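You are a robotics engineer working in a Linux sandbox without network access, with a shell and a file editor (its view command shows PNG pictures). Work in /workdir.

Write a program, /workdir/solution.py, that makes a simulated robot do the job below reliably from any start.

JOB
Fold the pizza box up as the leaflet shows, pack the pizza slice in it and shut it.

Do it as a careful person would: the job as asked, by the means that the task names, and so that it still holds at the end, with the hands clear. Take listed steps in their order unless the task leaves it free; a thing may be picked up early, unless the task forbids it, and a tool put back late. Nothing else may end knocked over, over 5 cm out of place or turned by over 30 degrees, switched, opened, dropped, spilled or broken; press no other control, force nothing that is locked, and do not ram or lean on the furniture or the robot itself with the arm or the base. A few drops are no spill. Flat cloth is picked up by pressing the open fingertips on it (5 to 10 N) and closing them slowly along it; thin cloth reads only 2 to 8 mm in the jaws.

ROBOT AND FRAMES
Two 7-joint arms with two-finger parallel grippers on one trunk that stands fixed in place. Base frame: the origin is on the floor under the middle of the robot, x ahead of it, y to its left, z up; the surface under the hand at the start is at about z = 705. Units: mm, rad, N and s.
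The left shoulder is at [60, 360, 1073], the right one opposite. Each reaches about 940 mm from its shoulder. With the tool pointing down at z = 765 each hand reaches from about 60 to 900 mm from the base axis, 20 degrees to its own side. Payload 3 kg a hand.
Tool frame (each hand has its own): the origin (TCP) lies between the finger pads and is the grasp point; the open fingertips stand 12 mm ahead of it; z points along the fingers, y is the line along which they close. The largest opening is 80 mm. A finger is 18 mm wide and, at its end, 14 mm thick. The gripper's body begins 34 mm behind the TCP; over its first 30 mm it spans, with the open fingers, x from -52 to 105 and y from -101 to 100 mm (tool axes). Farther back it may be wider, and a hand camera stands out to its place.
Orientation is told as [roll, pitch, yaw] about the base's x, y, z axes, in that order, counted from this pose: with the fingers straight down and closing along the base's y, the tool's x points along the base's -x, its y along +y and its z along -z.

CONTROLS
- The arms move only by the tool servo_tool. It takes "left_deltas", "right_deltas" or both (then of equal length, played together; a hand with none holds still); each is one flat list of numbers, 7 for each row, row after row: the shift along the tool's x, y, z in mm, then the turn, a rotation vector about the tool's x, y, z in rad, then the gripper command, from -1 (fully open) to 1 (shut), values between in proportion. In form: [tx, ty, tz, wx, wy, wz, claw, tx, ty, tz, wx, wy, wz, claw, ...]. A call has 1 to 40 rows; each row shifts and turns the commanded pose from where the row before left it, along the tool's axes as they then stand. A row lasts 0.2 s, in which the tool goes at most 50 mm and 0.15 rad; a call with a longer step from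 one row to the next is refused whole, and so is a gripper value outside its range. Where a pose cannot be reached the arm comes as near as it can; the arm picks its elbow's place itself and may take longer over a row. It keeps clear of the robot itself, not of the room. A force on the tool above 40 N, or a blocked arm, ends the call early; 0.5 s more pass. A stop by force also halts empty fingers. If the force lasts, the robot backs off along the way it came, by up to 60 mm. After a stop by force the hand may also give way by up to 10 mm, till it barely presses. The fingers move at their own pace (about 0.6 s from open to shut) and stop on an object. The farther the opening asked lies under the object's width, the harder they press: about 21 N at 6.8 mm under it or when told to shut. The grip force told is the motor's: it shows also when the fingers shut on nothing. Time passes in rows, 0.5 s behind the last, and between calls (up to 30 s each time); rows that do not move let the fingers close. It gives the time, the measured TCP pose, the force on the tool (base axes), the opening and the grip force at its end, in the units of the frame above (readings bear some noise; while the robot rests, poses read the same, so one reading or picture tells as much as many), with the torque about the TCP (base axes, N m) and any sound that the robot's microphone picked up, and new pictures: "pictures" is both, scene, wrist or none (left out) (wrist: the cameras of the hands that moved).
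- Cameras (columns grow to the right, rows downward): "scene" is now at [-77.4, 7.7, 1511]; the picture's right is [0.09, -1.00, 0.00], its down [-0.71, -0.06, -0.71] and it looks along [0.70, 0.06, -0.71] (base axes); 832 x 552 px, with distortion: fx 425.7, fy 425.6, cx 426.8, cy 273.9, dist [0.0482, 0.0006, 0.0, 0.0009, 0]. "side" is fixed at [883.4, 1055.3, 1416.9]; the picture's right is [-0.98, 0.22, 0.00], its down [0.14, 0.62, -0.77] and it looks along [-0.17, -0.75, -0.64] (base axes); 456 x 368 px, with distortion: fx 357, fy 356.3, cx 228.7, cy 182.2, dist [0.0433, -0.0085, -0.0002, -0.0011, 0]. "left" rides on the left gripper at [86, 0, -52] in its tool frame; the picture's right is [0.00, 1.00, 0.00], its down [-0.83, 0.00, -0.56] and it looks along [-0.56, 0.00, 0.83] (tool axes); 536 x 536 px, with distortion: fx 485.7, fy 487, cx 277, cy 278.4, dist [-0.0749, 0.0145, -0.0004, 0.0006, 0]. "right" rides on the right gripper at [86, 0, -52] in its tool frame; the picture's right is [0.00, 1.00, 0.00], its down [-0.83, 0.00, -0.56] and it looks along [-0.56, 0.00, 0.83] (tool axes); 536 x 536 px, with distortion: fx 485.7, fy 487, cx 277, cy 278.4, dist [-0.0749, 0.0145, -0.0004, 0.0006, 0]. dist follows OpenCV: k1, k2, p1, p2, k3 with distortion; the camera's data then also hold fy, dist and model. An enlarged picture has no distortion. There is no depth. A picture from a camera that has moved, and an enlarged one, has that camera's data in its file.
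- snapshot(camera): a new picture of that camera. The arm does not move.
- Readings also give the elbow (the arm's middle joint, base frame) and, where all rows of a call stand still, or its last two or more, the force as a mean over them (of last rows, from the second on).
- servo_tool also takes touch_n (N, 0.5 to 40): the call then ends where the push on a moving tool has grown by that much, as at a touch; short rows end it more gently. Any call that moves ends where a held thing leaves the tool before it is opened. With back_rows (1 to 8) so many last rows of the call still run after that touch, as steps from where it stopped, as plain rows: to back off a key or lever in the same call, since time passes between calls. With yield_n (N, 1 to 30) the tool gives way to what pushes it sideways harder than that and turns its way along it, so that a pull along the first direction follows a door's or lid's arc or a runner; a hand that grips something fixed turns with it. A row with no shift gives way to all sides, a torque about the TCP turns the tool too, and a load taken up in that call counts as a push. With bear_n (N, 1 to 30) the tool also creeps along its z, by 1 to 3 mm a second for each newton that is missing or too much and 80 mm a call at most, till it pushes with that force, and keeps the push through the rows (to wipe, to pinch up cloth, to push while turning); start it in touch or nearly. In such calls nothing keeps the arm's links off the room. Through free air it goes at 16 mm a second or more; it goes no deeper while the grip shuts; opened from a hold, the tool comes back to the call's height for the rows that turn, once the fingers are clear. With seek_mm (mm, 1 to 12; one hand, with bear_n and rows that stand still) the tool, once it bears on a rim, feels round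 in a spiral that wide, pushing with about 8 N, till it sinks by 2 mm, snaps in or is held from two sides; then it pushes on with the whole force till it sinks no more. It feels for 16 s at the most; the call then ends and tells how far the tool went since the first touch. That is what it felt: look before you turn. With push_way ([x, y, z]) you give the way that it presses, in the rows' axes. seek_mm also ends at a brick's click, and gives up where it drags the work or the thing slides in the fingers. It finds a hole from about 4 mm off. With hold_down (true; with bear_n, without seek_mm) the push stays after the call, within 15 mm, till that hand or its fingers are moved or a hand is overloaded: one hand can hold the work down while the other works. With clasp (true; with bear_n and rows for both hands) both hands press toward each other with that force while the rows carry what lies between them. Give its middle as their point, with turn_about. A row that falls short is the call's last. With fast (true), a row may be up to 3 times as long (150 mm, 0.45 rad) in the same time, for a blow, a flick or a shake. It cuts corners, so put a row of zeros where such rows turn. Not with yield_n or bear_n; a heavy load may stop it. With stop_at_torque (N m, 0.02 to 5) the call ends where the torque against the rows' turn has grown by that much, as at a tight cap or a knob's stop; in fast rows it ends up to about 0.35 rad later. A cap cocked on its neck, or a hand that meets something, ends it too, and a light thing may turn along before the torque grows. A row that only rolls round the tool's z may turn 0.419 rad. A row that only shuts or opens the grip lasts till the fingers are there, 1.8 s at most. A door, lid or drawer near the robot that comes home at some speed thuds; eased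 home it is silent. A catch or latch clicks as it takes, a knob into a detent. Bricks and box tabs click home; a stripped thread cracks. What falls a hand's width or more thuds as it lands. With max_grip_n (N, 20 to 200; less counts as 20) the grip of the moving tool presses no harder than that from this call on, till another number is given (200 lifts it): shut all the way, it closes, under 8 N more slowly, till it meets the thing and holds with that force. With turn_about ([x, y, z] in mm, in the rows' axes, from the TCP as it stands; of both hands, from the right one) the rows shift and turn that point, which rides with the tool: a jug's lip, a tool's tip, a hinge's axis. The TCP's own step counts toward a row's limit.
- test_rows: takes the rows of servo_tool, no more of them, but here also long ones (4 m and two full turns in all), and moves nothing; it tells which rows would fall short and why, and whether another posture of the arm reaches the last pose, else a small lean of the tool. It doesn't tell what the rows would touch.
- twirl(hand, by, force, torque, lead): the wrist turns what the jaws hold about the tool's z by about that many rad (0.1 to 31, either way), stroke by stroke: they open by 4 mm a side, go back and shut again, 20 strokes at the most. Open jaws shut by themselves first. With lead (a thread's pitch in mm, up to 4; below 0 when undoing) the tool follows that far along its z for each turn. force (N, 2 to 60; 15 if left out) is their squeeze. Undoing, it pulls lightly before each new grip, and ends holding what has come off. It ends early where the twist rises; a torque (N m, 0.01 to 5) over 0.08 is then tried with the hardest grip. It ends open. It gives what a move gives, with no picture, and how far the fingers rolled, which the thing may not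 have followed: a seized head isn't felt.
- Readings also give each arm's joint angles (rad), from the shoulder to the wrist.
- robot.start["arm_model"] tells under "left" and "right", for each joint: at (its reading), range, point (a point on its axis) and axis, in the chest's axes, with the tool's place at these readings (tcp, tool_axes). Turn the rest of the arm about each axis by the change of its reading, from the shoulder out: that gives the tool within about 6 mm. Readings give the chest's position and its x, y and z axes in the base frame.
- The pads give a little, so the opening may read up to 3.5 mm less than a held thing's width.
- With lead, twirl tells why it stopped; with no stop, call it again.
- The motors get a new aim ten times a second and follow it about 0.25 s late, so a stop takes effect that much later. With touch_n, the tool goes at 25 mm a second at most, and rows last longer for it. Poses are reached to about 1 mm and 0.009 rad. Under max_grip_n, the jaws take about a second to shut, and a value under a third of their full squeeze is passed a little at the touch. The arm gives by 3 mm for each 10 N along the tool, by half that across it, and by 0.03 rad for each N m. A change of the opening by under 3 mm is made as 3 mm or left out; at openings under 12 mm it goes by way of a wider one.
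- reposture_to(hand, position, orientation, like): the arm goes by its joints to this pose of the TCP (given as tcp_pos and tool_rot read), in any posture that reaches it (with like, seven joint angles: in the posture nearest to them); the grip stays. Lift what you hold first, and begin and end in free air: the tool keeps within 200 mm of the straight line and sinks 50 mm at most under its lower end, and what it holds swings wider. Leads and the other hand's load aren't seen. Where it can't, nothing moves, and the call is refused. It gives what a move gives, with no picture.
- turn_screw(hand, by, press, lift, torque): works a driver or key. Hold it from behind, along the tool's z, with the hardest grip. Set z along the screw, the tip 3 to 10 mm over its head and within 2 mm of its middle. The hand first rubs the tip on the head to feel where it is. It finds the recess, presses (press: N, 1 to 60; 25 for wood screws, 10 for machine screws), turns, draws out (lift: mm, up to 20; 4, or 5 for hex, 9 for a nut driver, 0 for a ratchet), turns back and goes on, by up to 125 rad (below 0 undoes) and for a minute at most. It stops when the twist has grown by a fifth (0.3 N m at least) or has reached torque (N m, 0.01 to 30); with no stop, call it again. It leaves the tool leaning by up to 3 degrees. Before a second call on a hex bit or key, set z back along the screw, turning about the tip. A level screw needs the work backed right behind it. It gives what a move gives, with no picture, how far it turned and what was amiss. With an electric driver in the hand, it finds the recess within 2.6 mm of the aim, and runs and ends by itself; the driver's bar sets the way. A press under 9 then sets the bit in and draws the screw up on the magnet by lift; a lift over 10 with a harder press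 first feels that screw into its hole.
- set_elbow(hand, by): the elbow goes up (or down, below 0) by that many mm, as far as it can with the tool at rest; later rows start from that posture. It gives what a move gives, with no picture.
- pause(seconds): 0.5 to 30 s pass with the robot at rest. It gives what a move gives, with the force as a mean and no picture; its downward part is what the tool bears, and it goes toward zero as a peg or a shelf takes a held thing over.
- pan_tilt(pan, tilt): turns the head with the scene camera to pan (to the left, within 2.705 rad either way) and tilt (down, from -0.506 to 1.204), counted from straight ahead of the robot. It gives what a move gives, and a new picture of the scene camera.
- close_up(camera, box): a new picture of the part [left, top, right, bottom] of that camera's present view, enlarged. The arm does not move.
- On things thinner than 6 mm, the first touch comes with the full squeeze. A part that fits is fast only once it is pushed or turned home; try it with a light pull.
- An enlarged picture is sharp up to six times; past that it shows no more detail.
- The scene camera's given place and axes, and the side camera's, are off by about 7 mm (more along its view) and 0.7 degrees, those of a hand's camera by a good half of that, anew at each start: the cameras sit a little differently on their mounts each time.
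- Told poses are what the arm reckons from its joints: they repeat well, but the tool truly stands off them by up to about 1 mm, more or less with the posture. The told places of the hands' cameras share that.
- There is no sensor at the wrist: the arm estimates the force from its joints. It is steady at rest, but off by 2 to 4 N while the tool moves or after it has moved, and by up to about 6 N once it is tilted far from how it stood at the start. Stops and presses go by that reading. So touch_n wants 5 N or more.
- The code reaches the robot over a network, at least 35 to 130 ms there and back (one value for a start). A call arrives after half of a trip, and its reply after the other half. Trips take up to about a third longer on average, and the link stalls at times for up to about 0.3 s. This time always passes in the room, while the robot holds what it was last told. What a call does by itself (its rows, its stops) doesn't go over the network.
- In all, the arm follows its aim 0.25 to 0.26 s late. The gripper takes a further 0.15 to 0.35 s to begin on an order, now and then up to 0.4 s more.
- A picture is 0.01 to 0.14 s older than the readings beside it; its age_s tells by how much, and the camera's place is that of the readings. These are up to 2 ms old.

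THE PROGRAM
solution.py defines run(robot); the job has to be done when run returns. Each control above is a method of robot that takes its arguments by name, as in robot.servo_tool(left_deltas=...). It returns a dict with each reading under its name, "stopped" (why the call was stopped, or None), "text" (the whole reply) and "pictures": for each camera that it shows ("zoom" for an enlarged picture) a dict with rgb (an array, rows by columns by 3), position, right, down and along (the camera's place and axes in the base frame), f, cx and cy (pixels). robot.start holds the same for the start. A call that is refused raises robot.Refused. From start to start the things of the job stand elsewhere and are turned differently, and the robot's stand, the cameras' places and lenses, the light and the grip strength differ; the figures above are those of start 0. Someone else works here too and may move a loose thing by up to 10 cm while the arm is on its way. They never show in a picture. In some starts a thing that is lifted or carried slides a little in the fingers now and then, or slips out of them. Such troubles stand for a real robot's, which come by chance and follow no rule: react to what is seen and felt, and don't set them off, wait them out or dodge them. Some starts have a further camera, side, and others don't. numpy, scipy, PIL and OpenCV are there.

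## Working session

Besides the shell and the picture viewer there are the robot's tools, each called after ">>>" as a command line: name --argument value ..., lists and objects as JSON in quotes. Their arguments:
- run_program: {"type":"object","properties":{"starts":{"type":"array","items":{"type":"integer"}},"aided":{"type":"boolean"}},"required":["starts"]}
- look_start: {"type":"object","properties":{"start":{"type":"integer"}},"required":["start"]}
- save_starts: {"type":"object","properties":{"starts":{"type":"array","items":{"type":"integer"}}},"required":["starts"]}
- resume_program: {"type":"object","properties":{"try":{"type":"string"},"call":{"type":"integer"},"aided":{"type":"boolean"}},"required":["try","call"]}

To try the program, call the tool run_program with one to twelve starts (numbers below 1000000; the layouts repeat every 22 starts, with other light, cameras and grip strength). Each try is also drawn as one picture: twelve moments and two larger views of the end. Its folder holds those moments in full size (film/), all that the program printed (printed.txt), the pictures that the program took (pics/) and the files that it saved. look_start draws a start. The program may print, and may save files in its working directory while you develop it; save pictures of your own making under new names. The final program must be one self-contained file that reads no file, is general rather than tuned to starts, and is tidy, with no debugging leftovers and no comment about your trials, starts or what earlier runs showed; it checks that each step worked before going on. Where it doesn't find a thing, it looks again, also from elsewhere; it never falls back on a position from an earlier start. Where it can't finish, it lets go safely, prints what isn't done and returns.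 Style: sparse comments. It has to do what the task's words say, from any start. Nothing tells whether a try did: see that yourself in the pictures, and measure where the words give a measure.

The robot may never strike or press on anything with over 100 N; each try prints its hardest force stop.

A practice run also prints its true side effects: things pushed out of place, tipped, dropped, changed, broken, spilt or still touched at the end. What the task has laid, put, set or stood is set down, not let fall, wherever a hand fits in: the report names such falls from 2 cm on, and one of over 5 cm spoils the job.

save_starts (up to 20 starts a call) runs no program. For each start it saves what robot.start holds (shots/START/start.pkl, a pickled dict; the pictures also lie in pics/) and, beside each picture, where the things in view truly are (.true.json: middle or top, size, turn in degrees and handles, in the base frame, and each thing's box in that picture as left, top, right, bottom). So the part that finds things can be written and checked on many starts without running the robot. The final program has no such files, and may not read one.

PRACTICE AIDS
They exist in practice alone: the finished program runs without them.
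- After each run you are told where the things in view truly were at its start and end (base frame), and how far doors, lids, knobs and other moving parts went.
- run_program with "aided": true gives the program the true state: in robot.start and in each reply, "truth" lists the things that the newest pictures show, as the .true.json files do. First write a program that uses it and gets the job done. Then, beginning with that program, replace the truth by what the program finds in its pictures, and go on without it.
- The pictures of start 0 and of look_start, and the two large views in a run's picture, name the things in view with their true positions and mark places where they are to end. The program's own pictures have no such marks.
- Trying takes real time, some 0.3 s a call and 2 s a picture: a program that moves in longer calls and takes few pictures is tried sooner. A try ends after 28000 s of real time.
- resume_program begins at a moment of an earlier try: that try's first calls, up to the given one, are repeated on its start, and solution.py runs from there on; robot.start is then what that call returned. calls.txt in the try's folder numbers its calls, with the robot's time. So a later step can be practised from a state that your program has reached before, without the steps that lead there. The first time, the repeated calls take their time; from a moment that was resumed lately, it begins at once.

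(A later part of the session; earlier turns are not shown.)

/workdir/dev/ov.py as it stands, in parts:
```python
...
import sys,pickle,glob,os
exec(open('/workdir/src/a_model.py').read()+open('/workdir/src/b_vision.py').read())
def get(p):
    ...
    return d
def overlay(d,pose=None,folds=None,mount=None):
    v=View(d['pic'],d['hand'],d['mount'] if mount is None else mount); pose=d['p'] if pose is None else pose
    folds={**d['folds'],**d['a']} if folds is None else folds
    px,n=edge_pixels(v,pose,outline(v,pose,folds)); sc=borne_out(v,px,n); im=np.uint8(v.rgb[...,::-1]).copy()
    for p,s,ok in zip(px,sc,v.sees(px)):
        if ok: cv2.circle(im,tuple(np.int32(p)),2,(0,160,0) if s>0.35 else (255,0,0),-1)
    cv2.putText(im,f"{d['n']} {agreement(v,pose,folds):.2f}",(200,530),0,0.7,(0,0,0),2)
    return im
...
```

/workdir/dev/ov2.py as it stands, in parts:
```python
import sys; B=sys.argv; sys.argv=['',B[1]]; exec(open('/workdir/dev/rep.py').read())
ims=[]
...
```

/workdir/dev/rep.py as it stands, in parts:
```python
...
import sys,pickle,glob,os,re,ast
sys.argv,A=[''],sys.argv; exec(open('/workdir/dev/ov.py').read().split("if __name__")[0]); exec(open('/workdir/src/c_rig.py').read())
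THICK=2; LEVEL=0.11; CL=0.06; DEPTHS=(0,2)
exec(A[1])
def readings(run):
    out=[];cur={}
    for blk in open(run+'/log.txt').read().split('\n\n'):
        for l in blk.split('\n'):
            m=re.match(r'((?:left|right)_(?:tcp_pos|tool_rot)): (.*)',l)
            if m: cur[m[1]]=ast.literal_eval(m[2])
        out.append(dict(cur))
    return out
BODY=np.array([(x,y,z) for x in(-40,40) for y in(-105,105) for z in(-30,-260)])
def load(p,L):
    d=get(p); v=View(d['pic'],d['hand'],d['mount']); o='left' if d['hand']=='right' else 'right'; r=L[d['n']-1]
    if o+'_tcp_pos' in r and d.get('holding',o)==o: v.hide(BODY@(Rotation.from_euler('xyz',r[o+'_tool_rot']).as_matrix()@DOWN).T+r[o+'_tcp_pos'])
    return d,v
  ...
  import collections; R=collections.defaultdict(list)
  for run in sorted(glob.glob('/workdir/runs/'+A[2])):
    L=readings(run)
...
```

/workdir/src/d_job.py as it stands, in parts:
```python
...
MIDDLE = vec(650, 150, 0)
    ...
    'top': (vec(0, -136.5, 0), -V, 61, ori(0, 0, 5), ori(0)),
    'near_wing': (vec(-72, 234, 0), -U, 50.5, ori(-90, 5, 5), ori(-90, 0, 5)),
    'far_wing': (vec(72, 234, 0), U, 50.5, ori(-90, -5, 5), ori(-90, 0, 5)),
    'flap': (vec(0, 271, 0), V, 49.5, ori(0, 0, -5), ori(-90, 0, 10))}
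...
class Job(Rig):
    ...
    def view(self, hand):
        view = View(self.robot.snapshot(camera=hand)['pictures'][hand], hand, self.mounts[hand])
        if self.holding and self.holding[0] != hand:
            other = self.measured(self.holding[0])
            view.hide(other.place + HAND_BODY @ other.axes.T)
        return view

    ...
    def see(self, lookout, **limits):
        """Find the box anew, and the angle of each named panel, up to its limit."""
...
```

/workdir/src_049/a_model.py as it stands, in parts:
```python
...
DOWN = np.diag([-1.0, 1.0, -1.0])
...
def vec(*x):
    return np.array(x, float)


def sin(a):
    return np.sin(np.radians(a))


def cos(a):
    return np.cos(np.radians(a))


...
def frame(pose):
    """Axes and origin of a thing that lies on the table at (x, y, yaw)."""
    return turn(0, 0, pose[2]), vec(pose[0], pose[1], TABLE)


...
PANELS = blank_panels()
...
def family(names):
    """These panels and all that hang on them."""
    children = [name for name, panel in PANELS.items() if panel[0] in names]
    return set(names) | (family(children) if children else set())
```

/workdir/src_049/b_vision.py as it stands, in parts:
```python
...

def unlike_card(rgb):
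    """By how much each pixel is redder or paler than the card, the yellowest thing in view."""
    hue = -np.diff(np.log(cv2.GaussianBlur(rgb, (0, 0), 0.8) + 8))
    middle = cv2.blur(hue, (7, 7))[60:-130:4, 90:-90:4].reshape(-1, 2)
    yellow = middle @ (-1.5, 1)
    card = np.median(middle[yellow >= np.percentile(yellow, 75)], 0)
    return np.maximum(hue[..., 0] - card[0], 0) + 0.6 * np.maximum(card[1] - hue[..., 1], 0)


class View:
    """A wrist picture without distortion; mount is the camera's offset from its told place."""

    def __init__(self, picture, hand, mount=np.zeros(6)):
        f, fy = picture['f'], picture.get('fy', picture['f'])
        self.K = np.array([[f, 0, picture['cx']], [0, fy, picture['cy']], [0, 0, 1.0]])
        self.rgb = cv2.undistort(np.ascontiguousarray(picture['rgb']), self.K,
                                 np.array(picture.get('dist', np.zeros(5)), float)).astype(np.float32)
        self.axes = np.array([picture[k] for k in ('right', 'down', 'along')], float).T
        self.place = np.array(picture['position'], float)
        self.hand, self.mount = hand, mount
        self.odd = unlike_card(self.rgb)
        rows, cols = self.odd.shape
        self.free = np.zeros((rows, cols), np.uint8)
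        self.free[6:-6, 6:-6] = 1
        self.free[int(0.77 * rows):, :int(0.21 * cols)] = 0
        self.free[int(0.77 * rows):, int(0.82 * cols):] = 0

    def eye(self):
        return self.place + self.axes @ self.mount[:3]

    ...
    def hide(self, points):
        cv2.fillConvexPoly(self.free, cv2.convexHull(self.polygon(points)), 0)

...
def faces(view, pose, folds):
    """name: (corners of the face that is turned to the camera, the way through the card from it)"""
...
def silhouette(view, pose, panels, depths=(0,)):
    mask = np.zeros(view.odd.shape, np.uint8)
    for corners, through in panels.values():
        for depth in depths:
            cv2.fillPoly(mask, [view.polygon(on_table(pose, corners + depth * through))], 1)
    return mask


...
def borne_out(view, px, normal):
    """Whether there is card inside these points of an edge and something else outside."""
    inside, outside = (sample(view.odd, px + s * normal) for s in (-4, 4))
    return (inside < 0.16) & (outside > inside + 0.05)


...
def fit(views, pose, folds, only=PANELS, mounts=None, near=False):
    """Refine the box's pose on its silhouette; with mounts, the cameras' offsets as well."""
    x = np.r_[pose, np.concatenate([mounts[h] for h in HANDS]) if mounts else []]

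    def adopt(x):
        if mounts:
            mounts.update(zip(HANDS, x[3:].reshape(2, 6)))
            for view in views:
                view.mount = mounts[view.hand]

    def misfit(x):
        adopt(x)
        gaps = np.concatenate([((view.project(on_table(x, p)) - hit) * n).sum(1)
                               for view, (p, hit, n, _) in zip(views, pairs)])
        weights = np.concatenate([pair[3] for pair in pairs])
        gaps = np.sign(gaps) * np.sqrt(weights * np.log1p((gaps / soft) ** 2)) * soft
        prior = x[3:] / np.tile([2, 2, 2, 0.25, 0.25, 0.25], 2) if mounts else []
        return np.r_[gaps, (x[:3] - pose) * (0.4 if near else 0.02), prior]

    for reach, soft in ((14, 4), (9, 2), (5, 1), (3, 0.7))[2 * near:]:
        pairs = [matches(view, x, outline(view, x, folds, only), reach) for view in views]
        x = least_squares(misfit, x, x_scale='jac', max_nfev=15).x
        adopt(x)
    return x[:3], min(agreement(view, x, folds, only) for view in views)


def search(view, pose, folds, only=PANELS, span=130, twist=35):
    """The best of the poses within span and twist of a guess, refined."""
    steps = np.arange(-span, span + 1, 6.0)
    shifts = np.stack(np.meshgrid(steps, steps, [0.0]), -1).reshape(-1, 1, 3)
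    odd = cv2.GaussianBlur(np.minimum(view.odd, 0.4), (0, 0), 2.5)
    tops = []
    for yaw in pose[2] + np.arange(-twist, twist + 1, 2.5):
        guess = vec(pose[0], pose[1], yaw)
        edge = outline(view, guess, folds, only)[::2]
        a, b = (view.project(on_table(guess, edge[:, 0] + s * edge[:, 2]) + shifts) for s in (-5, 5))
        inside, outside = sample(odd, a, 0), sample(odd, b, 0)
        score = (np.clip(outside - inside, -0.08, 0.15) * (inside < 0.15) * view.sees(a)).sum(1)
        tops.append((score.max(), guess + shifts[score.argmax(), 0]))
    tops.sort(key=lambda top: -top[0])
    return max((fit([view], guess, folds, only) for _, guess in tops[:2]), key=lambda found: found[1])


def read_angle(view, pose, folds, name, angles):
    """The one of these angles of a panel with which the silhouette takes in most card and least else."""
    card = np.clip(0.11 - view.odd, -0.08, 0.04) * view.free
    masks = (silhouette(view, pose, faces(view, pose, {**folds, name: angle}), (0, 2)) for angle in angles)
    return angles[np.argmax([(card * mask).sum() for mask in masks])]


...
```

View /tmp/c.png

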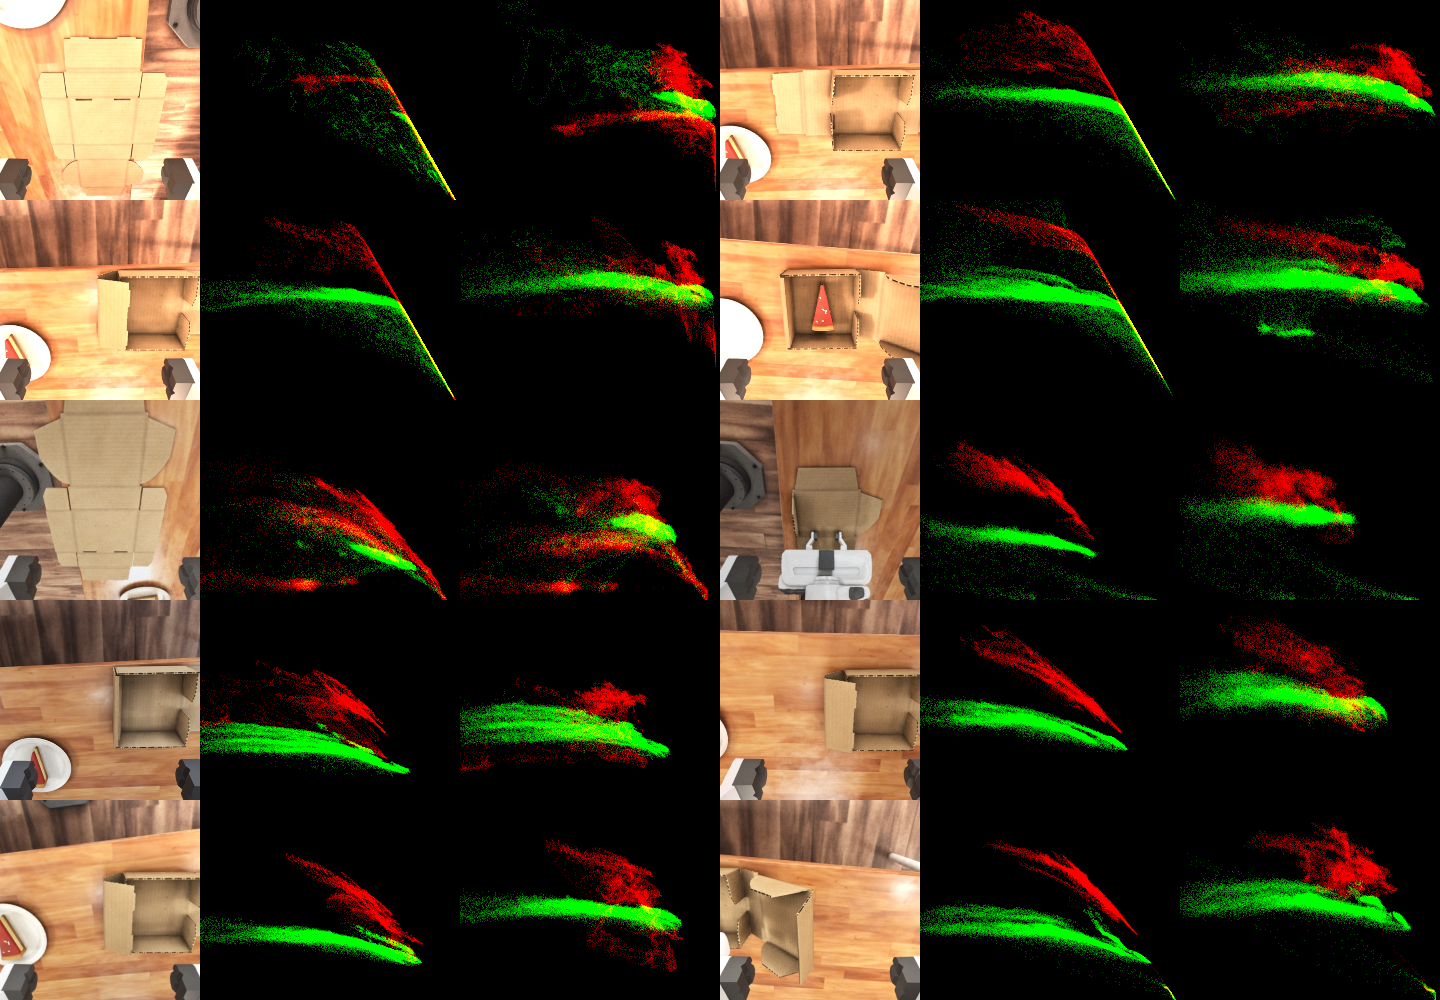

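```bash
cd /workdir; cp -r src src_050; cat > dev/bench.py <<'E'
# python3 dev/bench.py SRC "EXPR" RUNGLOB GAIN [every]  : replay of see() with exposure change
import sys,pickle,glob,os,re,ast,collections
A=sys.argv
exec(''.join(open(f'/workdir/{A[1]}/{n}.py').read() for n in('a_model','b_vision','c_rig','d_job')))
exec(A[2])
src=open('/workdir/dev/ov.py').read(); exec(src[src.index('def get'):src.index('def overlay')])
src=open('/workdir/dev/rep.py').read(); exec(src[src.index('def readings'):src.index('def load')])
def off(a,p): return np.r_[frame(p)[0].T[:2,:2]@(a-p)[:2],a[2]-p[2]]
def expose(pic,g):
    if g==1: return pic
    im=pic['rgb'].astype(float); top=np.percentile(im[60:400,90:-90,0],60)
    if g>1: k=g*220/top*np.array([1,0.93,0.88]) if top<250 else 1
    else: k=g*220/top*np.array([0.95,1,1.05])
    im=im*k+np.random.default_rng(0).normal(0,1.5 if g<1 else 0,im.shape)
    return {**pic,'rgb':np.uint8(np.clip(im,0,255).round())}
def load(p,L,g=1):
    d=get(p); v=View(expose(d['pic'],g),d['hand'],d['mount']); o='left' if d['hand']=='right' else 'right'; r=L[d['n']-1]
    if o+'_tcp_pos' in r and d.get('holding',o)==o: v.hide(BODY@(Rotation.from_euler('xyz',r[o+'_tool_rot']).as_matrix()@DOWN).T+r[o+'_tcp_pos'])
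    return d,v
def cases(pattern):
    for run in sorted(r for g in pattern.split(',') for r in glob.glob('/workdir/runs/'+g)):
        L=readings(run); last=None
        for p in sorted(glob.glob(run+'/v*.pkl')):
            d=get(p)
            if d['by']!='see' or not d['mount'].any() or d['look'] is None: continue
            if '048' in run and d['look'][0][1]==-60 and d['folds']['top']>40: continue
            if max(abs(d['folds'][k]-d['a'][k]) for k in('front','near','far'))>20: continue
            if np.hypot(*(d['pose']-d['p'])[:2])>8: continue
            key=(d['look'][0],tuple(d['look'][1]),round(d['a']['flap']/20),round(d['a']['far']/30),round(d['a']['top']/20),round(d['a']['near_wing']/20),round(d['a']['far_wing']/20),round(d['a']['back']/12),round(d['a']['near']/30))
            if key==last: continue
            last=key; yield p,L
def one(x):
    p,L,g=x; d,v=load(p,L,g); rng=d['look'][1]; folds=dict(d['folds']); rng={n:folds[n] if isinstance(x,tuple) else x for n,x in rng.items()}
    j=Job.__new__(Job); j.pose=d['pose'].copy(); j.folds=folds; j.holding=d['holding'] and (d['holding'],)
    unsure=[n for n in rng if folds[n]>45]
    only=sorted(set(PANELS)-family([*unsure,'back'] if 0<folds['back']<80 else unsure))
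    if hasattr(v,'learn'): v.learn(j.pose,folds)
    pose,q=fit([v],j.pose,folds,only,near=True)
    e=[read_angle(v,pose,folds,n,np.arange(hi+EXTRA,-1,-2.))-d['a'][n]-(d['a']['inner'] if n=='top' else 0) for n,hi in rng.items()]
    key=d['hand'][0]+str(d['look'][0][1])+''.join(n[-4:].replace('near','side').replace('far','side')+'+'*int(d['a'][n]+(d['a']['inner'] if n=='top' else 0)>50) for n in rng)
    return p,key,[*off(pose,d['p']),q,e[0] if e else 0]
EXTRA=globals().get('EXTRA',0)
if len(A)>3:
    from multiprocessing import Pool
    cv2.setNumThreads(1)
    C=list(cases(A[3]))
    for g in map(float,A[4].split(',')):
        R=collections.defaultdict(list)
        with Pool(2) as P: res=P.map(one,[(p,L,g) for p,L in C])
        for p,key,r in res:
            R[key].append(r)
            if 'VERB' in globals() and (r[3]<0.5 or abs(r[4])>10 or np.hypot(*r[:2])>6): print(p[14:-4],key,np.round(r,1),end=' | ')
        print('== gain',g)
        for k,r in R.items():
            r=np.array(r); print(f' {k:12s}{len(r):3d} med',*np.median(r,0).round(1),' max',*np.abs(r[:,:3]).max(0).round(1),' qmin',r[:,3].min().round(2),' ang',r[:,4].min().round(),r[:,4].max().round())
E
export OMP_NUM_THREADS=1 OPENBLAS_NUM_THREADS=1; time python3 dev/bench.py src_050 "EXTRA=0" "049*,050*" 1,1.25
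```

```text
== gain 1.0
 l90side+     12 med -0.3 0.7 -0.1 0.9 -1.9  max 1.8 3.7 0.4  qmin 0.82  ang -38.0 -1.0
 l90side      20 med 0.0 0.7 -0.2 0.9 -0.6  max 1.8 2.8 0.6  qmin 0.8  ang -2.0 2.0
 r-95         19 med -1.2 0.2 0.1 1.0 0.0  max 3.4 3.5 0.5  qmin 0.56  ang 0.0 0.0
 r-95top      12 med -1.6 0.1 0.0 1.0 0.8  max 2.3 2.1 0.4  qmin 0.76  ang -1.0 4.0
 r-95top+      4 med -2.3 -1.7 0.3 0.9 9.4  max 2.6 4.0 0.4  qmin 0.75  ang -1.0 12.0
 l90          19 med -0.2 0.4 -0.1 0.9 0.0  max 1.6 1.7 0.3  qmin 0.78  ang 0.0 0.0
 l240          7 med -0.5 1.9 -0.2 0.9 0.0  max 2.1 3.0 0.3  qmin 0.86  ang 0.0 0.0
 l240wing     14 med -0.5 2.1 -0.2 1.0 -1.3  max 2.7 3.5 0.5  qmin 0.84  ang -2.0 2.0
 l240wing+    14 med -0.5 2.3 -0.2 0.9 0.5  max 2.4 3.4 0.4  qmin 0.81  ang -4.0 1.0
 l245flap      7 med -3.4 0.8 -0.5 1.0 -4.1  max 5.1 1.8 0.9  qmin 1.0  ang -5.0 -2.0
 l245flap+     7 med -2.2 1.2 -0.2 1.0 0.7  max 4.6 2.8 0.5  qmin 0.99  ang -0.0 2.0
 l150back     15 med -1.9 1.1 -0.3 1.0 0.0  max 3.5 2.6 0.5  qmin 0.9  ang -5.0 13.0
 r0            5 med -1.3 -0.7 0.1 1.0 0.0  max 1.7 2.1 0.4  qmin 0.24  ang 0.0 0.0
 l90lid+       3 med -0.5 1.5 -0.2 0.8 -5.7  max 0.8 1.8 0.4  qmin 0.79  ang -7.0 -2.0
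== gain 1.25
 l90side+     12 med -0.3 0.5 -0.0 0.8 -0.9  max 1.6 3.5 0.3  qmin 0.65  ang -76.0 0.0
 l90side      20 med 0.1 0.6 -0.1 0.8 -1.0  max 5.6 2.4 2.9  qmin 0.27  ang -36.0 2.0
 r-95         19 med -1.2 0.3 0.2 0.7 0.0  max 3.3 3.6 0.6  qmin 0.33  ang 0.0 0.0
 r-95top      12 med -1.6 0.3 0.1 0.9 0.8  max 2.4 2.0 0.4  qmin 0.51  ang -1.0 4.0
 r-95top+      4 med -2.4 -5.2 0.4 0.5 -26.6  max 2.6 7.6 0.5  qmin 0.39  ang -75.0 12.0
 l90          19 med -0.1 0.2 -0.1 0.7 0.0  max 1.5 1.5 0.3  qmin 0.58  ang 0.0 0.0
 l240          7 med -0.6 1.6 -0.3 0.8 0.0  max 2.4 2.8 0.4  qmin 0.75  ang 0.0 0.0
 l240wing     14 med -0.6 2.0 -0.2 0.9 -1.7  max 2.8 3.2 0.5  qmin 0.68  ang -36.0 2.0
 l240wing+    14 med -0.5 2.0 -0.2 0.8 0.5  max 2.2 3.1 0.3  qmin 0.71  ang -4.0 1.0
 l245flap      7 med -3.6 0.3 -0.8 1.0 -4.1  max 5.0 1.4 0.9  qmin 0.81  ang -7.0 -2.0
 l245flap+     7 med -1.6 1.2 -0.1 0.9 0.7  max 4.6 2.9 0.5  qmin 0.5  ang -0.0 2.0
 l150back     15 med -1.7 0.6 -0.2 0.8 -19.4  max 3.1 2.6 0.5  qmin 0.0  ang -39.0 -5.0
 r0            5 med -1.2 -0.7 0.2 0.8 0.0  max 1.9 1.8 0.5  qmin 0.24  ang 0.0 0.0
 l90lid+       3 med -0.3 1.5 -0.2 0.8 -1.7  max 0.7 1.8 0.5  qmin 0.37  ang -3.0 -2.0
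real	0m14.801s
user	0m25.529s
sys	0m1.091s
```

```bash
cd /workdir; python3 - <<'E'
import re
p='src/b_vision.py'; s=open(p).read()
a=s.index('def unlike_card'); b=s.index('class View')
s=s[:a]+s[b:]
s=s.replace("""        self.odd = unlike_card(self.rgb)
        rows, cols = self.odd.shape
""","""        self.odd = None
        rows, cols = self.rgb.shape[:2]
""")
s=s.replace('''    def eye(self):
''','''    def learn(self, pose, folds):
        """Rate how far each pixel's hue is from that of the card, supposed at pose, at the same brightness."""
        rgb = cv2.GaussianBlur(self.rgb, (0, 0), 0.8)
        light = np.log(rgb + 8)
        shade, red, yellow = light[..., 1], light[..., 0] - light[..., 1], light[..., 1] - light[..., 2]
        inside = cv2.erode(silhouette(self, pose, faces(self, pose, folds)), np.ones((7, 7))) * self.free > 0
        card = np.c_[shade[inside], red[inside], yellow[inside]] if inside.sum() > 500 else light[0, :1]
        levels = np.percentile(card[:, 0], P_LEVELS, method='nearest')
        bands = [card[np.abs(card[:, 0] - level) < BAND] for level in levels]
        reds, yellows = [np.percentile(band[:, 1], P_RED) for band in bands], [np.median(band[:, 2]) for band in bands]
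        levels = [levels[0] - 0.6, *levels, levels[-1] + 0.6]
        red = red - np.interp(shade, levels, [reds[0] + DARK, *reds, reds[-1] - BRIGHT])
        yellow = yellow - np.interp(shade, levels, [yellows[0] + DARKY, *yellows, yellows[-1] - BRIGHTY])
        clipped = np.clip((rgb[..., 0] - 240) / 12, 0, 1)
        self.odd = np.float32(GAIN * (np.maximum(red, 0) + PALE * np.maximum(-yellow, 0) + (W0 + W1 * clipped) * np.maximum(yellow, 0)))

    def eye(self):
''')
s=s.replace("mask = np.zeros(view.odd.shape, np.uint8)","mask = np.zeros_like(view.free)")
s=s.replace("card = np.clip(0.11 - view.odd, -0.08, 0.04) * view.free","card = np.clip(LEVEL - view.odd, -LO, HI) * view.free")
s=s.replace("return (inside < 0.16) & (outside > inside + 0.05)","return (inside < INS) & (outside > inside + RISE)")
s=s.replace("class View:","P_LEVELS=(8,25,50,75,92,98); BAND=0.03; P_RED=40; DARK=0.06; BRIGHT=0.2; DARKY=0.04; BRIGHTY=0.1; GAIN=1; PALE=0.6; W0=0; W1=1.5; LEVEL=0.06; LO=0.06; HI=0.04; INS=0.12; RISE=0.04\nclass View:")
open(p,'w').write(s)
E
export OMP_NUM_THREADS=1 OPENBLAS_NUM_THREADS=1; time python3 dev/bench.py src "EXTRA=0" "049*,050*" 1,1.25
```

```text
== gain 1.0
 l90side+     12 med -0.4 0.9 -0.1 0.9 -1.2  max 1.9 3.9 0.4  qmin 0.9  ang -6.0 0.0
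 l90side      20 med -0.0 1.0 -0.2 0.9 -0.6  max 1.9 3.1 0.7  qmin 0.82  ang -2.0 2.0
 r-95         19 med -1.5 0.3 0.1 1.0 0.0  max 3.6 3.3 0.5  qmin 0.65  ang 0.0 0.0
 r-95top      12 med -1.9 -0.5 -0.0 1.0 0.8  max 2.5 2.3 0.3  qmin 0.87  ang -1.0 4.0
 r-95top+      4 med -2.4 -0.6 0.3 0.9 9.4  max 2.5 2.3 0.4  qmin 0.87  ang -1.0 12.0
 l90          19 med -0.3 0.6 -0.1 0.9 0.0  max 1.8 1.9 0.4  qmin 0.88  ang 0.0 0.0
 l240          7 med -0.6 2.4 -0.2 1.0 0.0  max 2.0 3.6 0.3  qmin 0.95  ang 0.0 0.0
 l240wing     14 med -0.5 2.3 -0.2 1.0 -1.6  max 3.1 3.8 0.4  qmin 0.92  ang -4.0 4.0
 l240wing+    14 med -0.7 2.4 -0.2 1.0 0.5  max 2.4 3.5 0.4  qmin 0.84  ang -4.0 1.0
 l245flap      7 med -3.2 0.8 -0.5 1.0 -4.1  max 5.0 1.9 0.9  qmin 1.0  ang -5.0 -2.0
 l245flap+     7 med -2.4 1.5 -0.2 1.0 0.8  max 4.5 3.0 0.5  qmin 1.0  ang -0.0 2.0
 l150back     15 med -2.0 0.8 -0.3 1.0 0.0  max 3.5 2.6 0.5  qmin 0.99  ang -5.0 17.0
 r0            5 med -1.7 -0.9 0.1 1.0 0.0  max 1.9 2.2 0.4  qmin 0.87  ang 0.0 0.0
 l90lid+       3 med 0.1 1.8 0.1 0.9 -2.7  max 1.0 2.2 0.2  qmin 0.81  ang -6.0 -2.0
== gain 1.25
 l90side+     12 med -0.2 1.0 -0.2 0.9 -0.6  max 2.0 3.9 0.3  qmin 0.83  ang -2.0 0.0
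 l90side      20 med -0.1 1.1 -0.3 0.9 -0.6  max 5.2 3.1 2.2  qmin 0.42  ang -2.0 2.0
 r-95         19 med -1.8 -0.4 -0.0 0.9 0.0  max 3.8 3.7 0.5  qmin 0.65  ang 0.0 0.0
 r-95top      12 med -2.0 -0.7 0.0 1.0 0.8  max 2.8 2.8 0.3  qmin 0.87  ang -1.0 4.0
 r-95top+      4 med -2.5 -1.3 0.3 0.9 9.4  max 2.9 2.8 0.4  qmin 0.86  ang -1.0 12.0
 l90          19 med -0.4 0.7 -0.1 0.9 0.0  max 1.7 2.0 0.4  qmin 0.84  ang 0.0 0.0
 l240          7 med -1.1 2.5 -0.2 0.9 0.0  max 2.2 3.8 0.4  qmin 0.83  ang 0.0 0.0
 l240wing     14 med -0.5 2.9 -0.2 1.0 -1.3  max 3.3 3.8 0.5  qmin 0.87  ang -2.0 4.0
 l240wing+    14 med -0.6 2.7 -0.2 0.9 0.5  max 2.7 4.0 0.4  qmin 0.84  ang -4.0 1.0
 l245flap      7 med -2.8 0.9 -0.6 1.0 -4.1  max 4.9 1.9 0.8  qmin 0.98  ang -5.0 -3.0
 l245flap+     7 med -2.0 1.0 -0.0 1.0 0.8  max 4.2 4.5 0.4  qmin 0.92  ang -0.0 2.0
 l150back     15 med -2.3 1.3 0.1 1.0 0.0  max 3.5 2.7 1.9  qmin 0.38  ang -5.0 17.0
 r0            5 med -1.8 -1.3 0.1 1.0 0.0  max 2.0 2.3 0.4  qmin 0.87  ang 0.0 0.0
 l90lid+       3 med -0.3 2.0 0.2 0.9 -2.7  max 0.8 3.0 0.4  qmin 0.78  ang -6.0 -2.0
real	0m15.736s
user	0m27.741s
sys	0m2.421s
```

```bash
cd /workdir; sed -i "s/    if hasattr(v,'learn'): v.learn(j.pose,folds)/    if hasattr(v,'learn'): v.learn(j.pose,{**folds,**{n:folds[n]+EXTRA for n in rng}})/" dev/bench.py
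export OMP_NUM_THREADS=1 OPENBLAS_NUM_THREADS=1; python3 dev/bench.py src "EXTRA=25;VERB=1" "049*,050*" 0.5,1.4 | cut -c1-900;  python3 dev/bench.py src "EXTRA=0;VERB=1" "049*,050*" 1.25 | head -1 | cut -c1-900
```

```text
049_start47/v065 l90side+ [-0.8  1.5  0.   1.  23.4] | 049_start47/v148 r-95top+ [-2.3 -0.2  0.4  0.9 16.7] | 049_start47/v316 l90lid+ [-0.   1.3 -0.1  1.  23.3] | 049_start50/v063 l90side+ [-0.1 -0.1 -0.1  1.  22.8] | 049_start61/v150 r-95top+ [-2.4 -1.   0.3  0.9 14.4] | 049_start61/v306 l150back [-2.6  0.8 -0.4  1.  15.7] | 049_start64/v154 r-95top+ [-0.9 -2.3  0.2  0.9 16.4] | 049_start64/v291 l150back [-1.4  0.7 -0.3  1.  10.8] | 050_start44/v356 r0 [-1.9 -2.  -0.2  0.5  0. ] | 050_start50/v318 l90lid+ [-0.5  1.7  0.2  0.8 23.5] | 050_start58/v078 l90side [ 3.4  2.5 -1.5  0.5 13.2] | 050_start64/v323 l90lid+ [ 0.3  2.  -0.1  1.  22.3] | == gain 0.5
 l90side+     12 med -0.4 0.9 -0.1 0.9 0.1  max 2.0 3.9 0.4  qmin 0.89  ang -4.0 23.0
 l90side      20 med -0.0 0.9 -0.2 0.9 4.6  max 3.4 2.6 1.5  qmin 0.47  ang 2.0 13.0
 r-95         19 med -1.4 0.0 0.1 1.0 0.0  max 3.6 3.3 0.5  qmin 0.57  ang 0.0 0.0
 r-95top      12 med -1.9 -0.3 -0.0 1.0 4.1  max 2.5 2.3 0.3  qmin 0.69  ang 0.0 7.0
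 r-95top+      4 med -2.4 -0.6 0.3 0.9 15.4  max 2.5 2.3 0.4  qmin 0.87  ang 8.0 17.0
 l90          19 med -0.4 0.5 -0.1 0.9 0.0  max 1.7 1.9 0.4  qmin 0.88  ang 0.0 0.0
 l240          7 med -0.6 2.4 -0.2 1.0 0.0  max 2.0 3.6 0.3  qmin 0.93  ang 0.0 0.0
 l240wing     14 med -0.5 2.3 -0.2 1.0 3.2  max 2.7 3.8 0.5  qmin 0.92  ang -0.0 5.0
 l240wing+    14 med -0.5 2.4 -0.2 1.0 0.6  max 2.5 3.5 0.4  qmin 0.84  ang -0.0 2.0
 l245flap      7 med -3.6 0.8 -0.5 1.0 2.2  max 4.9 2.0 1.0  qmin 1.0  ang 0.0 3.0
 l245flap+     7 med -2.3 1.7 -0.2 1.0 1.8  max 4.4 3.1 0.4  qmin 0.99  ang 1.0 4.0
 l150back     15 med -1.9 0.8 -0.3 1.0 1.6  max 3.5 2.4 0.5  qmin 0.97  ang -5.0 16.0
 r0            5 med -1.7 -0.9 0.1 1.0 0.0  max 1.9 2.2 0.4  qmin 0.45  ang 0.0 0.0
 l90lid+       3 med -0.0 1.7 -0.1 1.0 23.3  max 0.5 2.0 0.2  qmin 0.78  ang 22.0 24.0
049_start47/v065 l90side+ [-0.5  1.6  0.1  0.8 23.4] | 049_start47/v080 l90side [ 2.3  3.  -1.4  0.5 13.2] | 049_start47/v148 r-95top+ [-2.4 -0.4  0.3  0.8 16.7] | 049_start50/v063 l90side+ [ 0.2  0.1 -0.2  0.9 22.8] | 049_start56/v054 l90side+ [ 0.1  1.   0.1  0.9 23.2] | 049_start61/v079 l90side [ 2.2  2.7 -1.4  0.5 15.4] | 049_start61/v150 r-95top+ [-3.1 -1.1  0.2  0.7 14.4] | 049_start61/v251 l240wing [-1.9  3.7 -0.4  1.  18.4] | 049_start61/v306 l150back [-3.2  1.3 -0.8  0.9 13.7] | 049_start64/v154 r-95top+ [-1.  -2.7  0.   0.8 16.4] | 050_start44/v077 l90side [ 2.8  2.7 -2.4  0.4 13.8] | 050_start44/v351 l150back [-3.6  2.9  0.1  0.9 21.6] | 050_start50/v223 l240wing [-0.7  2.5 -0.2  0.9 23.5] | 050_start50/v318 l90lid+ [-1.2  1.8  0.4  0.8 23.5] | 050_start58/v078 l90side [ 5.6  2.9 -2.5  0.4 19.2] | 050_start61/v079 l90side [ 2.8  2.9 -1.4  0.4 12. ] | 050_start61/v150 r-95 [-2.
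 l90side+     12 med -0.2 1.1 -0.2 0.9 0.4  max 2.3 4.2 0.3  qmin 0.71  ang -1.0 23.0
 l90side      20 med 0.0 1.0 -0.3 0.8 6.4  max 5.6 3.0 2.5  qmin 0.39  ang 3.0 19.0
 r-95         19 med -1.8 -0.4 0.1 0.8 0.0  max 3.9 3.5 0.5  qmin 0.35  ang 0.0 0.0
 r-95top      12 med -2.2 -0.7 0.0 0.9 5.1  max 2.9 3.0 0.3  qmin 0.74  ang 2.0 9.0
 r-95top+      4 med -2.8 -1.0 0.2 0.8 15.4  max 3.2 2.7 0.3  qmin 0.66  ang 10.0 17.0
 l90          19 med -0.4 0.7 -0.1 0.9 0.0  max 2.0 2.2 0.4  qmin 0.77  ang 0.0 0.0
 l240          7 med -0.8 3.1 -0.3 0.9 0.0  max 2.3 4.2 0.4  qmin 0.81  ang 0.0 0.0
 l240wing     14 med -1.3 3.1 -0.3 1.0 4.2  max 3.0 3.9 0.6  qmin 0.85  ang 3.0 24.0
 l240wing+    14 med -1.4 3.0 -0.3 0.9 1.0  max 2.5 4.1 0.6  qmin 0.86  ang -0.0 2.0
 l245flap      7 med -3.2 0.9 -0.3 1.0 2.4  max 4.8 2.2 0.5  qmin 0.96  ang -0.0 3.0
 l245flap+     7 med -2.4 1.4 -0.2 1.0 1.7  max 4.2 3.6 0.4  qmin 0.85  ang 1.0 3.0
 l150back     15 med -2.4 1.2 -0.1 0.9 3.0  max 3.7 2.9 0.8  qmin 0.77  ang -4.0 22.0
 r0            5 med -1.9 -1.0 0.2 1.0 0.0  max 2.3 2.4 0.4  qmin 0.87  ang 0.0 0.0
 l90lid+       3 med -0.1 2.0 0.2 0.9 22.3  max 1.2 3.2 0.4  qmin 0.78  ang -7.0 24.0
049_start47/v148 r-95top+ [-2.3 -0.3  0.4  0.9 11.7] | 049_start61/v306 l150back [-3.   0.4  0.   0.9 16.7] | 049_start64/v154 r-95top+ [-0.9 -2.8  0.1  0.9 11.4] | 050_start58/v078 l90side [ 5.2  0.6 -2.2  0.4 -1.8] | 050_start61/v322 l150back [-2.3  1.6  0.1  0.4 -3.2] | == gain 1.25
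```

```bash
cd /workdir; python3 - <<'E'
p='src/b_vision.py'; s=open(p).read()
a=s.index('    def learn('); b=s.index('    def eye(')
s=s[:a]+'''    def learn(self, pose, folds, share=80):
        """Rate how far each pixel's hue is from the card's at the same brightness.

        The card is taken to be the yellowest share, in percent, of what lies in its silhouette at pose."""
        rgb = cv2.GaussianBlur(self.rgb, (0, 0), 0.8)
        light = np.log(rgb + 8)
        shade, hue = light[..., 1], -np.diff(light)
        burnt = np.clip((rgb[..., 0] - 240) / 12, 0, 1)  # where red is clipped, only green over blue tells
        rank = hue[..., 1] * (1 - burnt) - 1.5 * hue[..., 0]
        inside = cv2.erode(silhouette(self, pose, faces(self, pose, folds)), np.ones((7, 7))) * self.free > 0
        if inside.sum() < 500:
            inside = self.free > 0
        levels, card = np.percentile(shade[inside], P_LEVELS, method='nearest'), []
        for level in levels:
            band = inside & (np.abs(shade - level) < 0.03)
            card.append(np.median(hue[band][rank[band] >= np.percentile(rank[band], 100 - share)], 0))
        levels = [levels[0] - 0.6, *levels, levels[-1] + 0.6]
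        card = np.array([card[0] + (0.06, 0.04), *card, card[-1] - (0.2, 0.1)])
        red, yellow = (hue[..., i] - np.interp(shade, levels, card[:, i]) for i in (0, 1))
        self.odd = np.maximum(red, 0) + np.maximum(-0.6 * yellow, 1.5 * burnt * yellow)

'''+s[b:]
s=s.replace("""    for reach, soft in ((14, 4), (9, 2), (5, 1), (3, 0.7))[2 * near:]:
""","""    for view in views:
        view.learn(pose, folds)
    for reach, soft in ((14, 4), (9, 2), (5, 1), (3, 0.7))[2 * near:]:
""")
s=s.replace("""    odd = cv2.GaussianBlur(np.minimum(view.odd, 0.4), (0, 0), 2.5)
""","""    view.learn(pose, folds, SHARE)
    odd = cv2.GaussianBlur(np.minimum(view.odd, 0.4), (0, 0), 2.5)
""")
s=s.replace("(np.clip(outside - inside, -0.08, 0.15) * (inside < 0.15)","(np.clip(outside - inside, -0.08, SCLIP) * (inside < SINS)")
s=s.replace("for _, guess in tops[:2])","for _, guess in tops[:NTOP])")
s=s.replace("P_LEVELS=(8","SHARE=25; SCLIP=0.15; SINS=0.15; NTOP=2; P_LEVELS=(8")
open(p,'w').write(s)
E
ls shots/0; python3 -c "
import json; print(json.load(open('/workdir/shots/0/pics/000_left.true.json')))" | cut -c1-600; ls dev
```

```text
pics
start.pkl
{'time_s': 0.0, 'things': [{'name': 'pizza box', 'centre': [685.0, 222.0, 706.0], 'size': [153.0, 148.0, 3.0], 'yaw': 1.0, 'tilt': 0, 'foot_top_z': [705.0, 708.0], 'box': [55, 190, 245, 340]}, {'name': 'pizza slice', 'centre': [682.0, -125.0, 726.0], 'size': [50.0, 103.0, 33.0], 'yaw': -88.0, 'tilt': 0, 'foot_top_z': [710.0, 743.0]}, {'name': 'pizza box inside', 'top': [685.0, 224.0, 708.0], 'size': [126.0, 111.0], 'yaw': 1.0}, {'name': 'pizza box left back ear', 'centre': [578.0, 321.0, 706.0], 'handles': [[589.0, 343.0, 706.0]], 'moves': 'turns', 'axis': [1.0, 0.01, 0.0], 'pivot': [577.0, 29
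b_vision_old.py
bench.py
blank.png
boxm.py
crop.py
e1.py
e10.py
e11.py
e12.py
e13.py
e14.py
e15.py
e16.py
e17.py
e18.py
e19.py
e2.py
e3.py
e4.py
e5.py
e6.py
e7.py
e8.py
e9.py
grip.png
kin.py
leaf.png
lib.py
mk
mock.py
mock2.py
mont.py
nul.py
ortho.png
ortho_raw.png
ov.py
ov0.png
ov1.png
ov2.py
piv.py
rep.py
steps.py
steps_ok043.py
summ.py
swv.py
tv1.py
tv2.py
tv3.py
tv4.py
tv5.py
util.py
```

```bash
cd /workdir; cat > dev/bench2.py <<'E'
# python3 dev/bench2.py SRC EXPR MODE GAINS : first looks (MODE=first) or moved boxes (MODE=run glob)
import sys,json; B=sys.argv; sys.argv=B[:3]; exec(open('/workdir/dev/bench.py').read())
from multiprocessing import Pool
cv2.setNumThreads(1)
def first(x):
    s,g=x; d=pickle.load(open(s+'/start.pkl','rb')); T={t['name']:t for t in json.load(open(s+'/pics/000_left.true.json'))['things']}
    if 'pizza box' not in T: return s,None
    b=T['pizza box']; p=vec(*b['centre'][:2],b['yaw']); v=View(expose(d['pictures']['left'],g),'left'); folds=dict.fromkeys(PANELS,0.)
    pose,q=search(v,MIDDLE,folds,PANELS,170,35)
    return s.split('/')[-1],[np.hypot(*(pose-p)[:2]),pose[2]-p[2],q]
def moved(x):
    p,L,g=x; d,v=load(p,L,g); folds=dict(d['folds']); rng=d['look'][1]; r=np.random.default_rng(d['n']); a=r.uniform(0,7)
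    guess=d['p']+vec(np.cos(a)*r.uniform(40,100),np.sin(a)*r.uniform(40,100),r.uniform(-20,20))
    unsure=[n for n in rng if folds[n]>45]
    only=sorted(set(PANELS)-family([*unsure,'back'] if 0<folds['back']<80 else unsure))
    _,q0=fit([v],guess,folds,only,near=True); pose,q=search(v,guess,folds,only)
    return p[14:-4]+d['hand'][0]+str(d['look'][0][1]),[np.hypot(*(pose-d['p'])[:2]),pose[2]-d['p'][2],q,q0]
for g in map(float,B[4].split(',')):
    with Pool(2) as P:
        if B[3]=='first': res=P.map(first,[(s,g) for s in sorted(glob.glob('/workdir/shots/*'))])
        else: res=P.map(moved,[(p,L,g) for p,L in list(cases(B[3]))[::int(B[5])]])
    res=[r for r in res if r[1]]; R=np.array([r[1] for r in res]); ok=(R[:,0]<12)&(abs(R[:,1])<3)
    print('gain',g,'ok',ok.sum(),'of',len(R),'q ok',np.percentile(R[ok,2],[0,5,50]).round(2),'q0',np.percentile(R[:,-1],[50,90,100]).round(2),'bad:',*[f'{n}{np.round(r,1)}' for (n,r),o in zip(res,ok) if not o][:14])
E
export OMP_NUM_THREADS=1 OPENBLAS_NUM_THREADS=1; time python3 dev/bench2.py src_050 "" first 1,1.25;  time python3 dev/bench2.py src "" first 1,1.25
```

```text
gain 1.0 ok 80 of 80 q ok [0.65 0.84 1.  ] q0 [1. 1. 1.] bad:
gain 1.25 ok 80 of 80 q ok [0.66 0.77 0.94] q0 [0.94 1.   1.  ] bad:
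gain 1.0 ok 76 of 80 q ok [0.65 0.85 1.  ] q0 [1. 1. 1.] bad: 104[124.   10.3   0.3] 13[240.9 -33.5   0.3] 17[75.9 20.6  0.3] 20[3.103e+02 2.080e+01 3.000e-01]
gain 1.25 ok 80 of 80 q ok [0.6  0.79 0.96] q0 [0.96 1.   1.  ] bad:
real	1m57.813s
user	3m42.748s
sys	0m5.130s

real	2m8.423s
user	4m4.330s
sys	0m5.909s
```

```bash
cd /workdir; export OMP_NUM_THREADS=1 OPENBLAS_NUM_THREADS=1; time python3 dev/bench2.py src "SHARE=10" first 1;  python3 dev/bench2.py src_050 "" "050*" 1,1.25 2; python3 dev/bench2.py src "SHARE=10" "050*" 1,1.25 2;  python3 dev/bench2.py src "SHARE=25" "050*" 1,1.25 2
```

```text
gain 1.0 ok 80 of 80 q ok [0.65 0.86 1.  ] q0 [1. 1. 1.] bad:
gain 1.0 ok 40 of 44 q ok [0.73 0.78 0.95] q0 [0.07 0.14 0.38] bad: 050_start44/v148r-95[119.3   0.2   0.4   0.2] 050_start44/v351l150[42.9 -0.7  0.6  0. ] 050_start50/v266l150[41.2 -0.2  0.7  0. ] 050_start64/v269l150[43.4 -1.3  0.7  0.1]
gain 1.25 ok 36 of 44 q ok [0.52 0.59 0.78] q0 [0.08 0.15 0.32] bad: 050_start44/v148r-95[119.3   0.2   0.4   0.2] 050_start44/v326l245[226.1   9.5   0.5   0.3] 050_start44/v351l150[ 61.3 -32.5   0.2   0. ] 050_start50/v266l150[70.6 -2.6  0.5  0.1] 050_start56/v141r-95[92.1  7.8  0.6  0.1] 050_start58/v148r-95[ 1.845e+02 -5.000e-01  4.000e-01  1.000e-01] 050_start61/v315l150[45.5 -1.9  0.6  0.1] 050_start64/v269l150[43.2 -1.3  0.7  0.1]
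gain 1.0 ok 41 of 44 q ok [0.87 0.89 0.98] q0 [0.06 0.15 0.42] bad: 050_start44/v148r-95[ 1.049e+02 -8.000e-01  5.000e-01  1.000e-01] 050_start44/v351l150[41.1 -0.9  0.6  0. ] 050_start64/v269l150[42.4 -1.5  0.7  0. ]
gain 1.25 ok 41 of 44 q ok [0.42 0.83 0.94] q0 [0.09 0.18 0.39] bad: 050_start44/v148r-95[ 1.049e+02 -8.000e-01  5.000e-01  1.000e-01] 050_start44/v351l150[41.  -0.9  0.6  0. ] 050_start64/v269l150[ 1.083e+02 -1.890e+01  3.000e-01  1.000e-01]
gain 1.0 ok 42 of 44 q ok [0.87 0.89 0.98] q0 [0.06 0.15 0.42] bad: 050_start44/v148r-95[ 1.049e+02 -8.000e-01  5.000e-01  1.000e-01] 050_start44/v351l150[41.1 -0.9  0.6  0. ]
gain 1.25 ok 41 of 44 q ok [0.42 0.83 0.94] q0 [0.09 0.18 0.39] bad: 050_start44/v148r-95[ 1.049e+02 -8.000e-01  5.000e-01  1.000e-01] 050_start44/v351l150[41.  -0.8  0.6  0. ] 050_start64/v269l150[ 1.083e+02 -1.890e+01  3.000e-01  1.000e-01]
real	1m7.039s
user	2m7.625s
sys	0m3.168s
```

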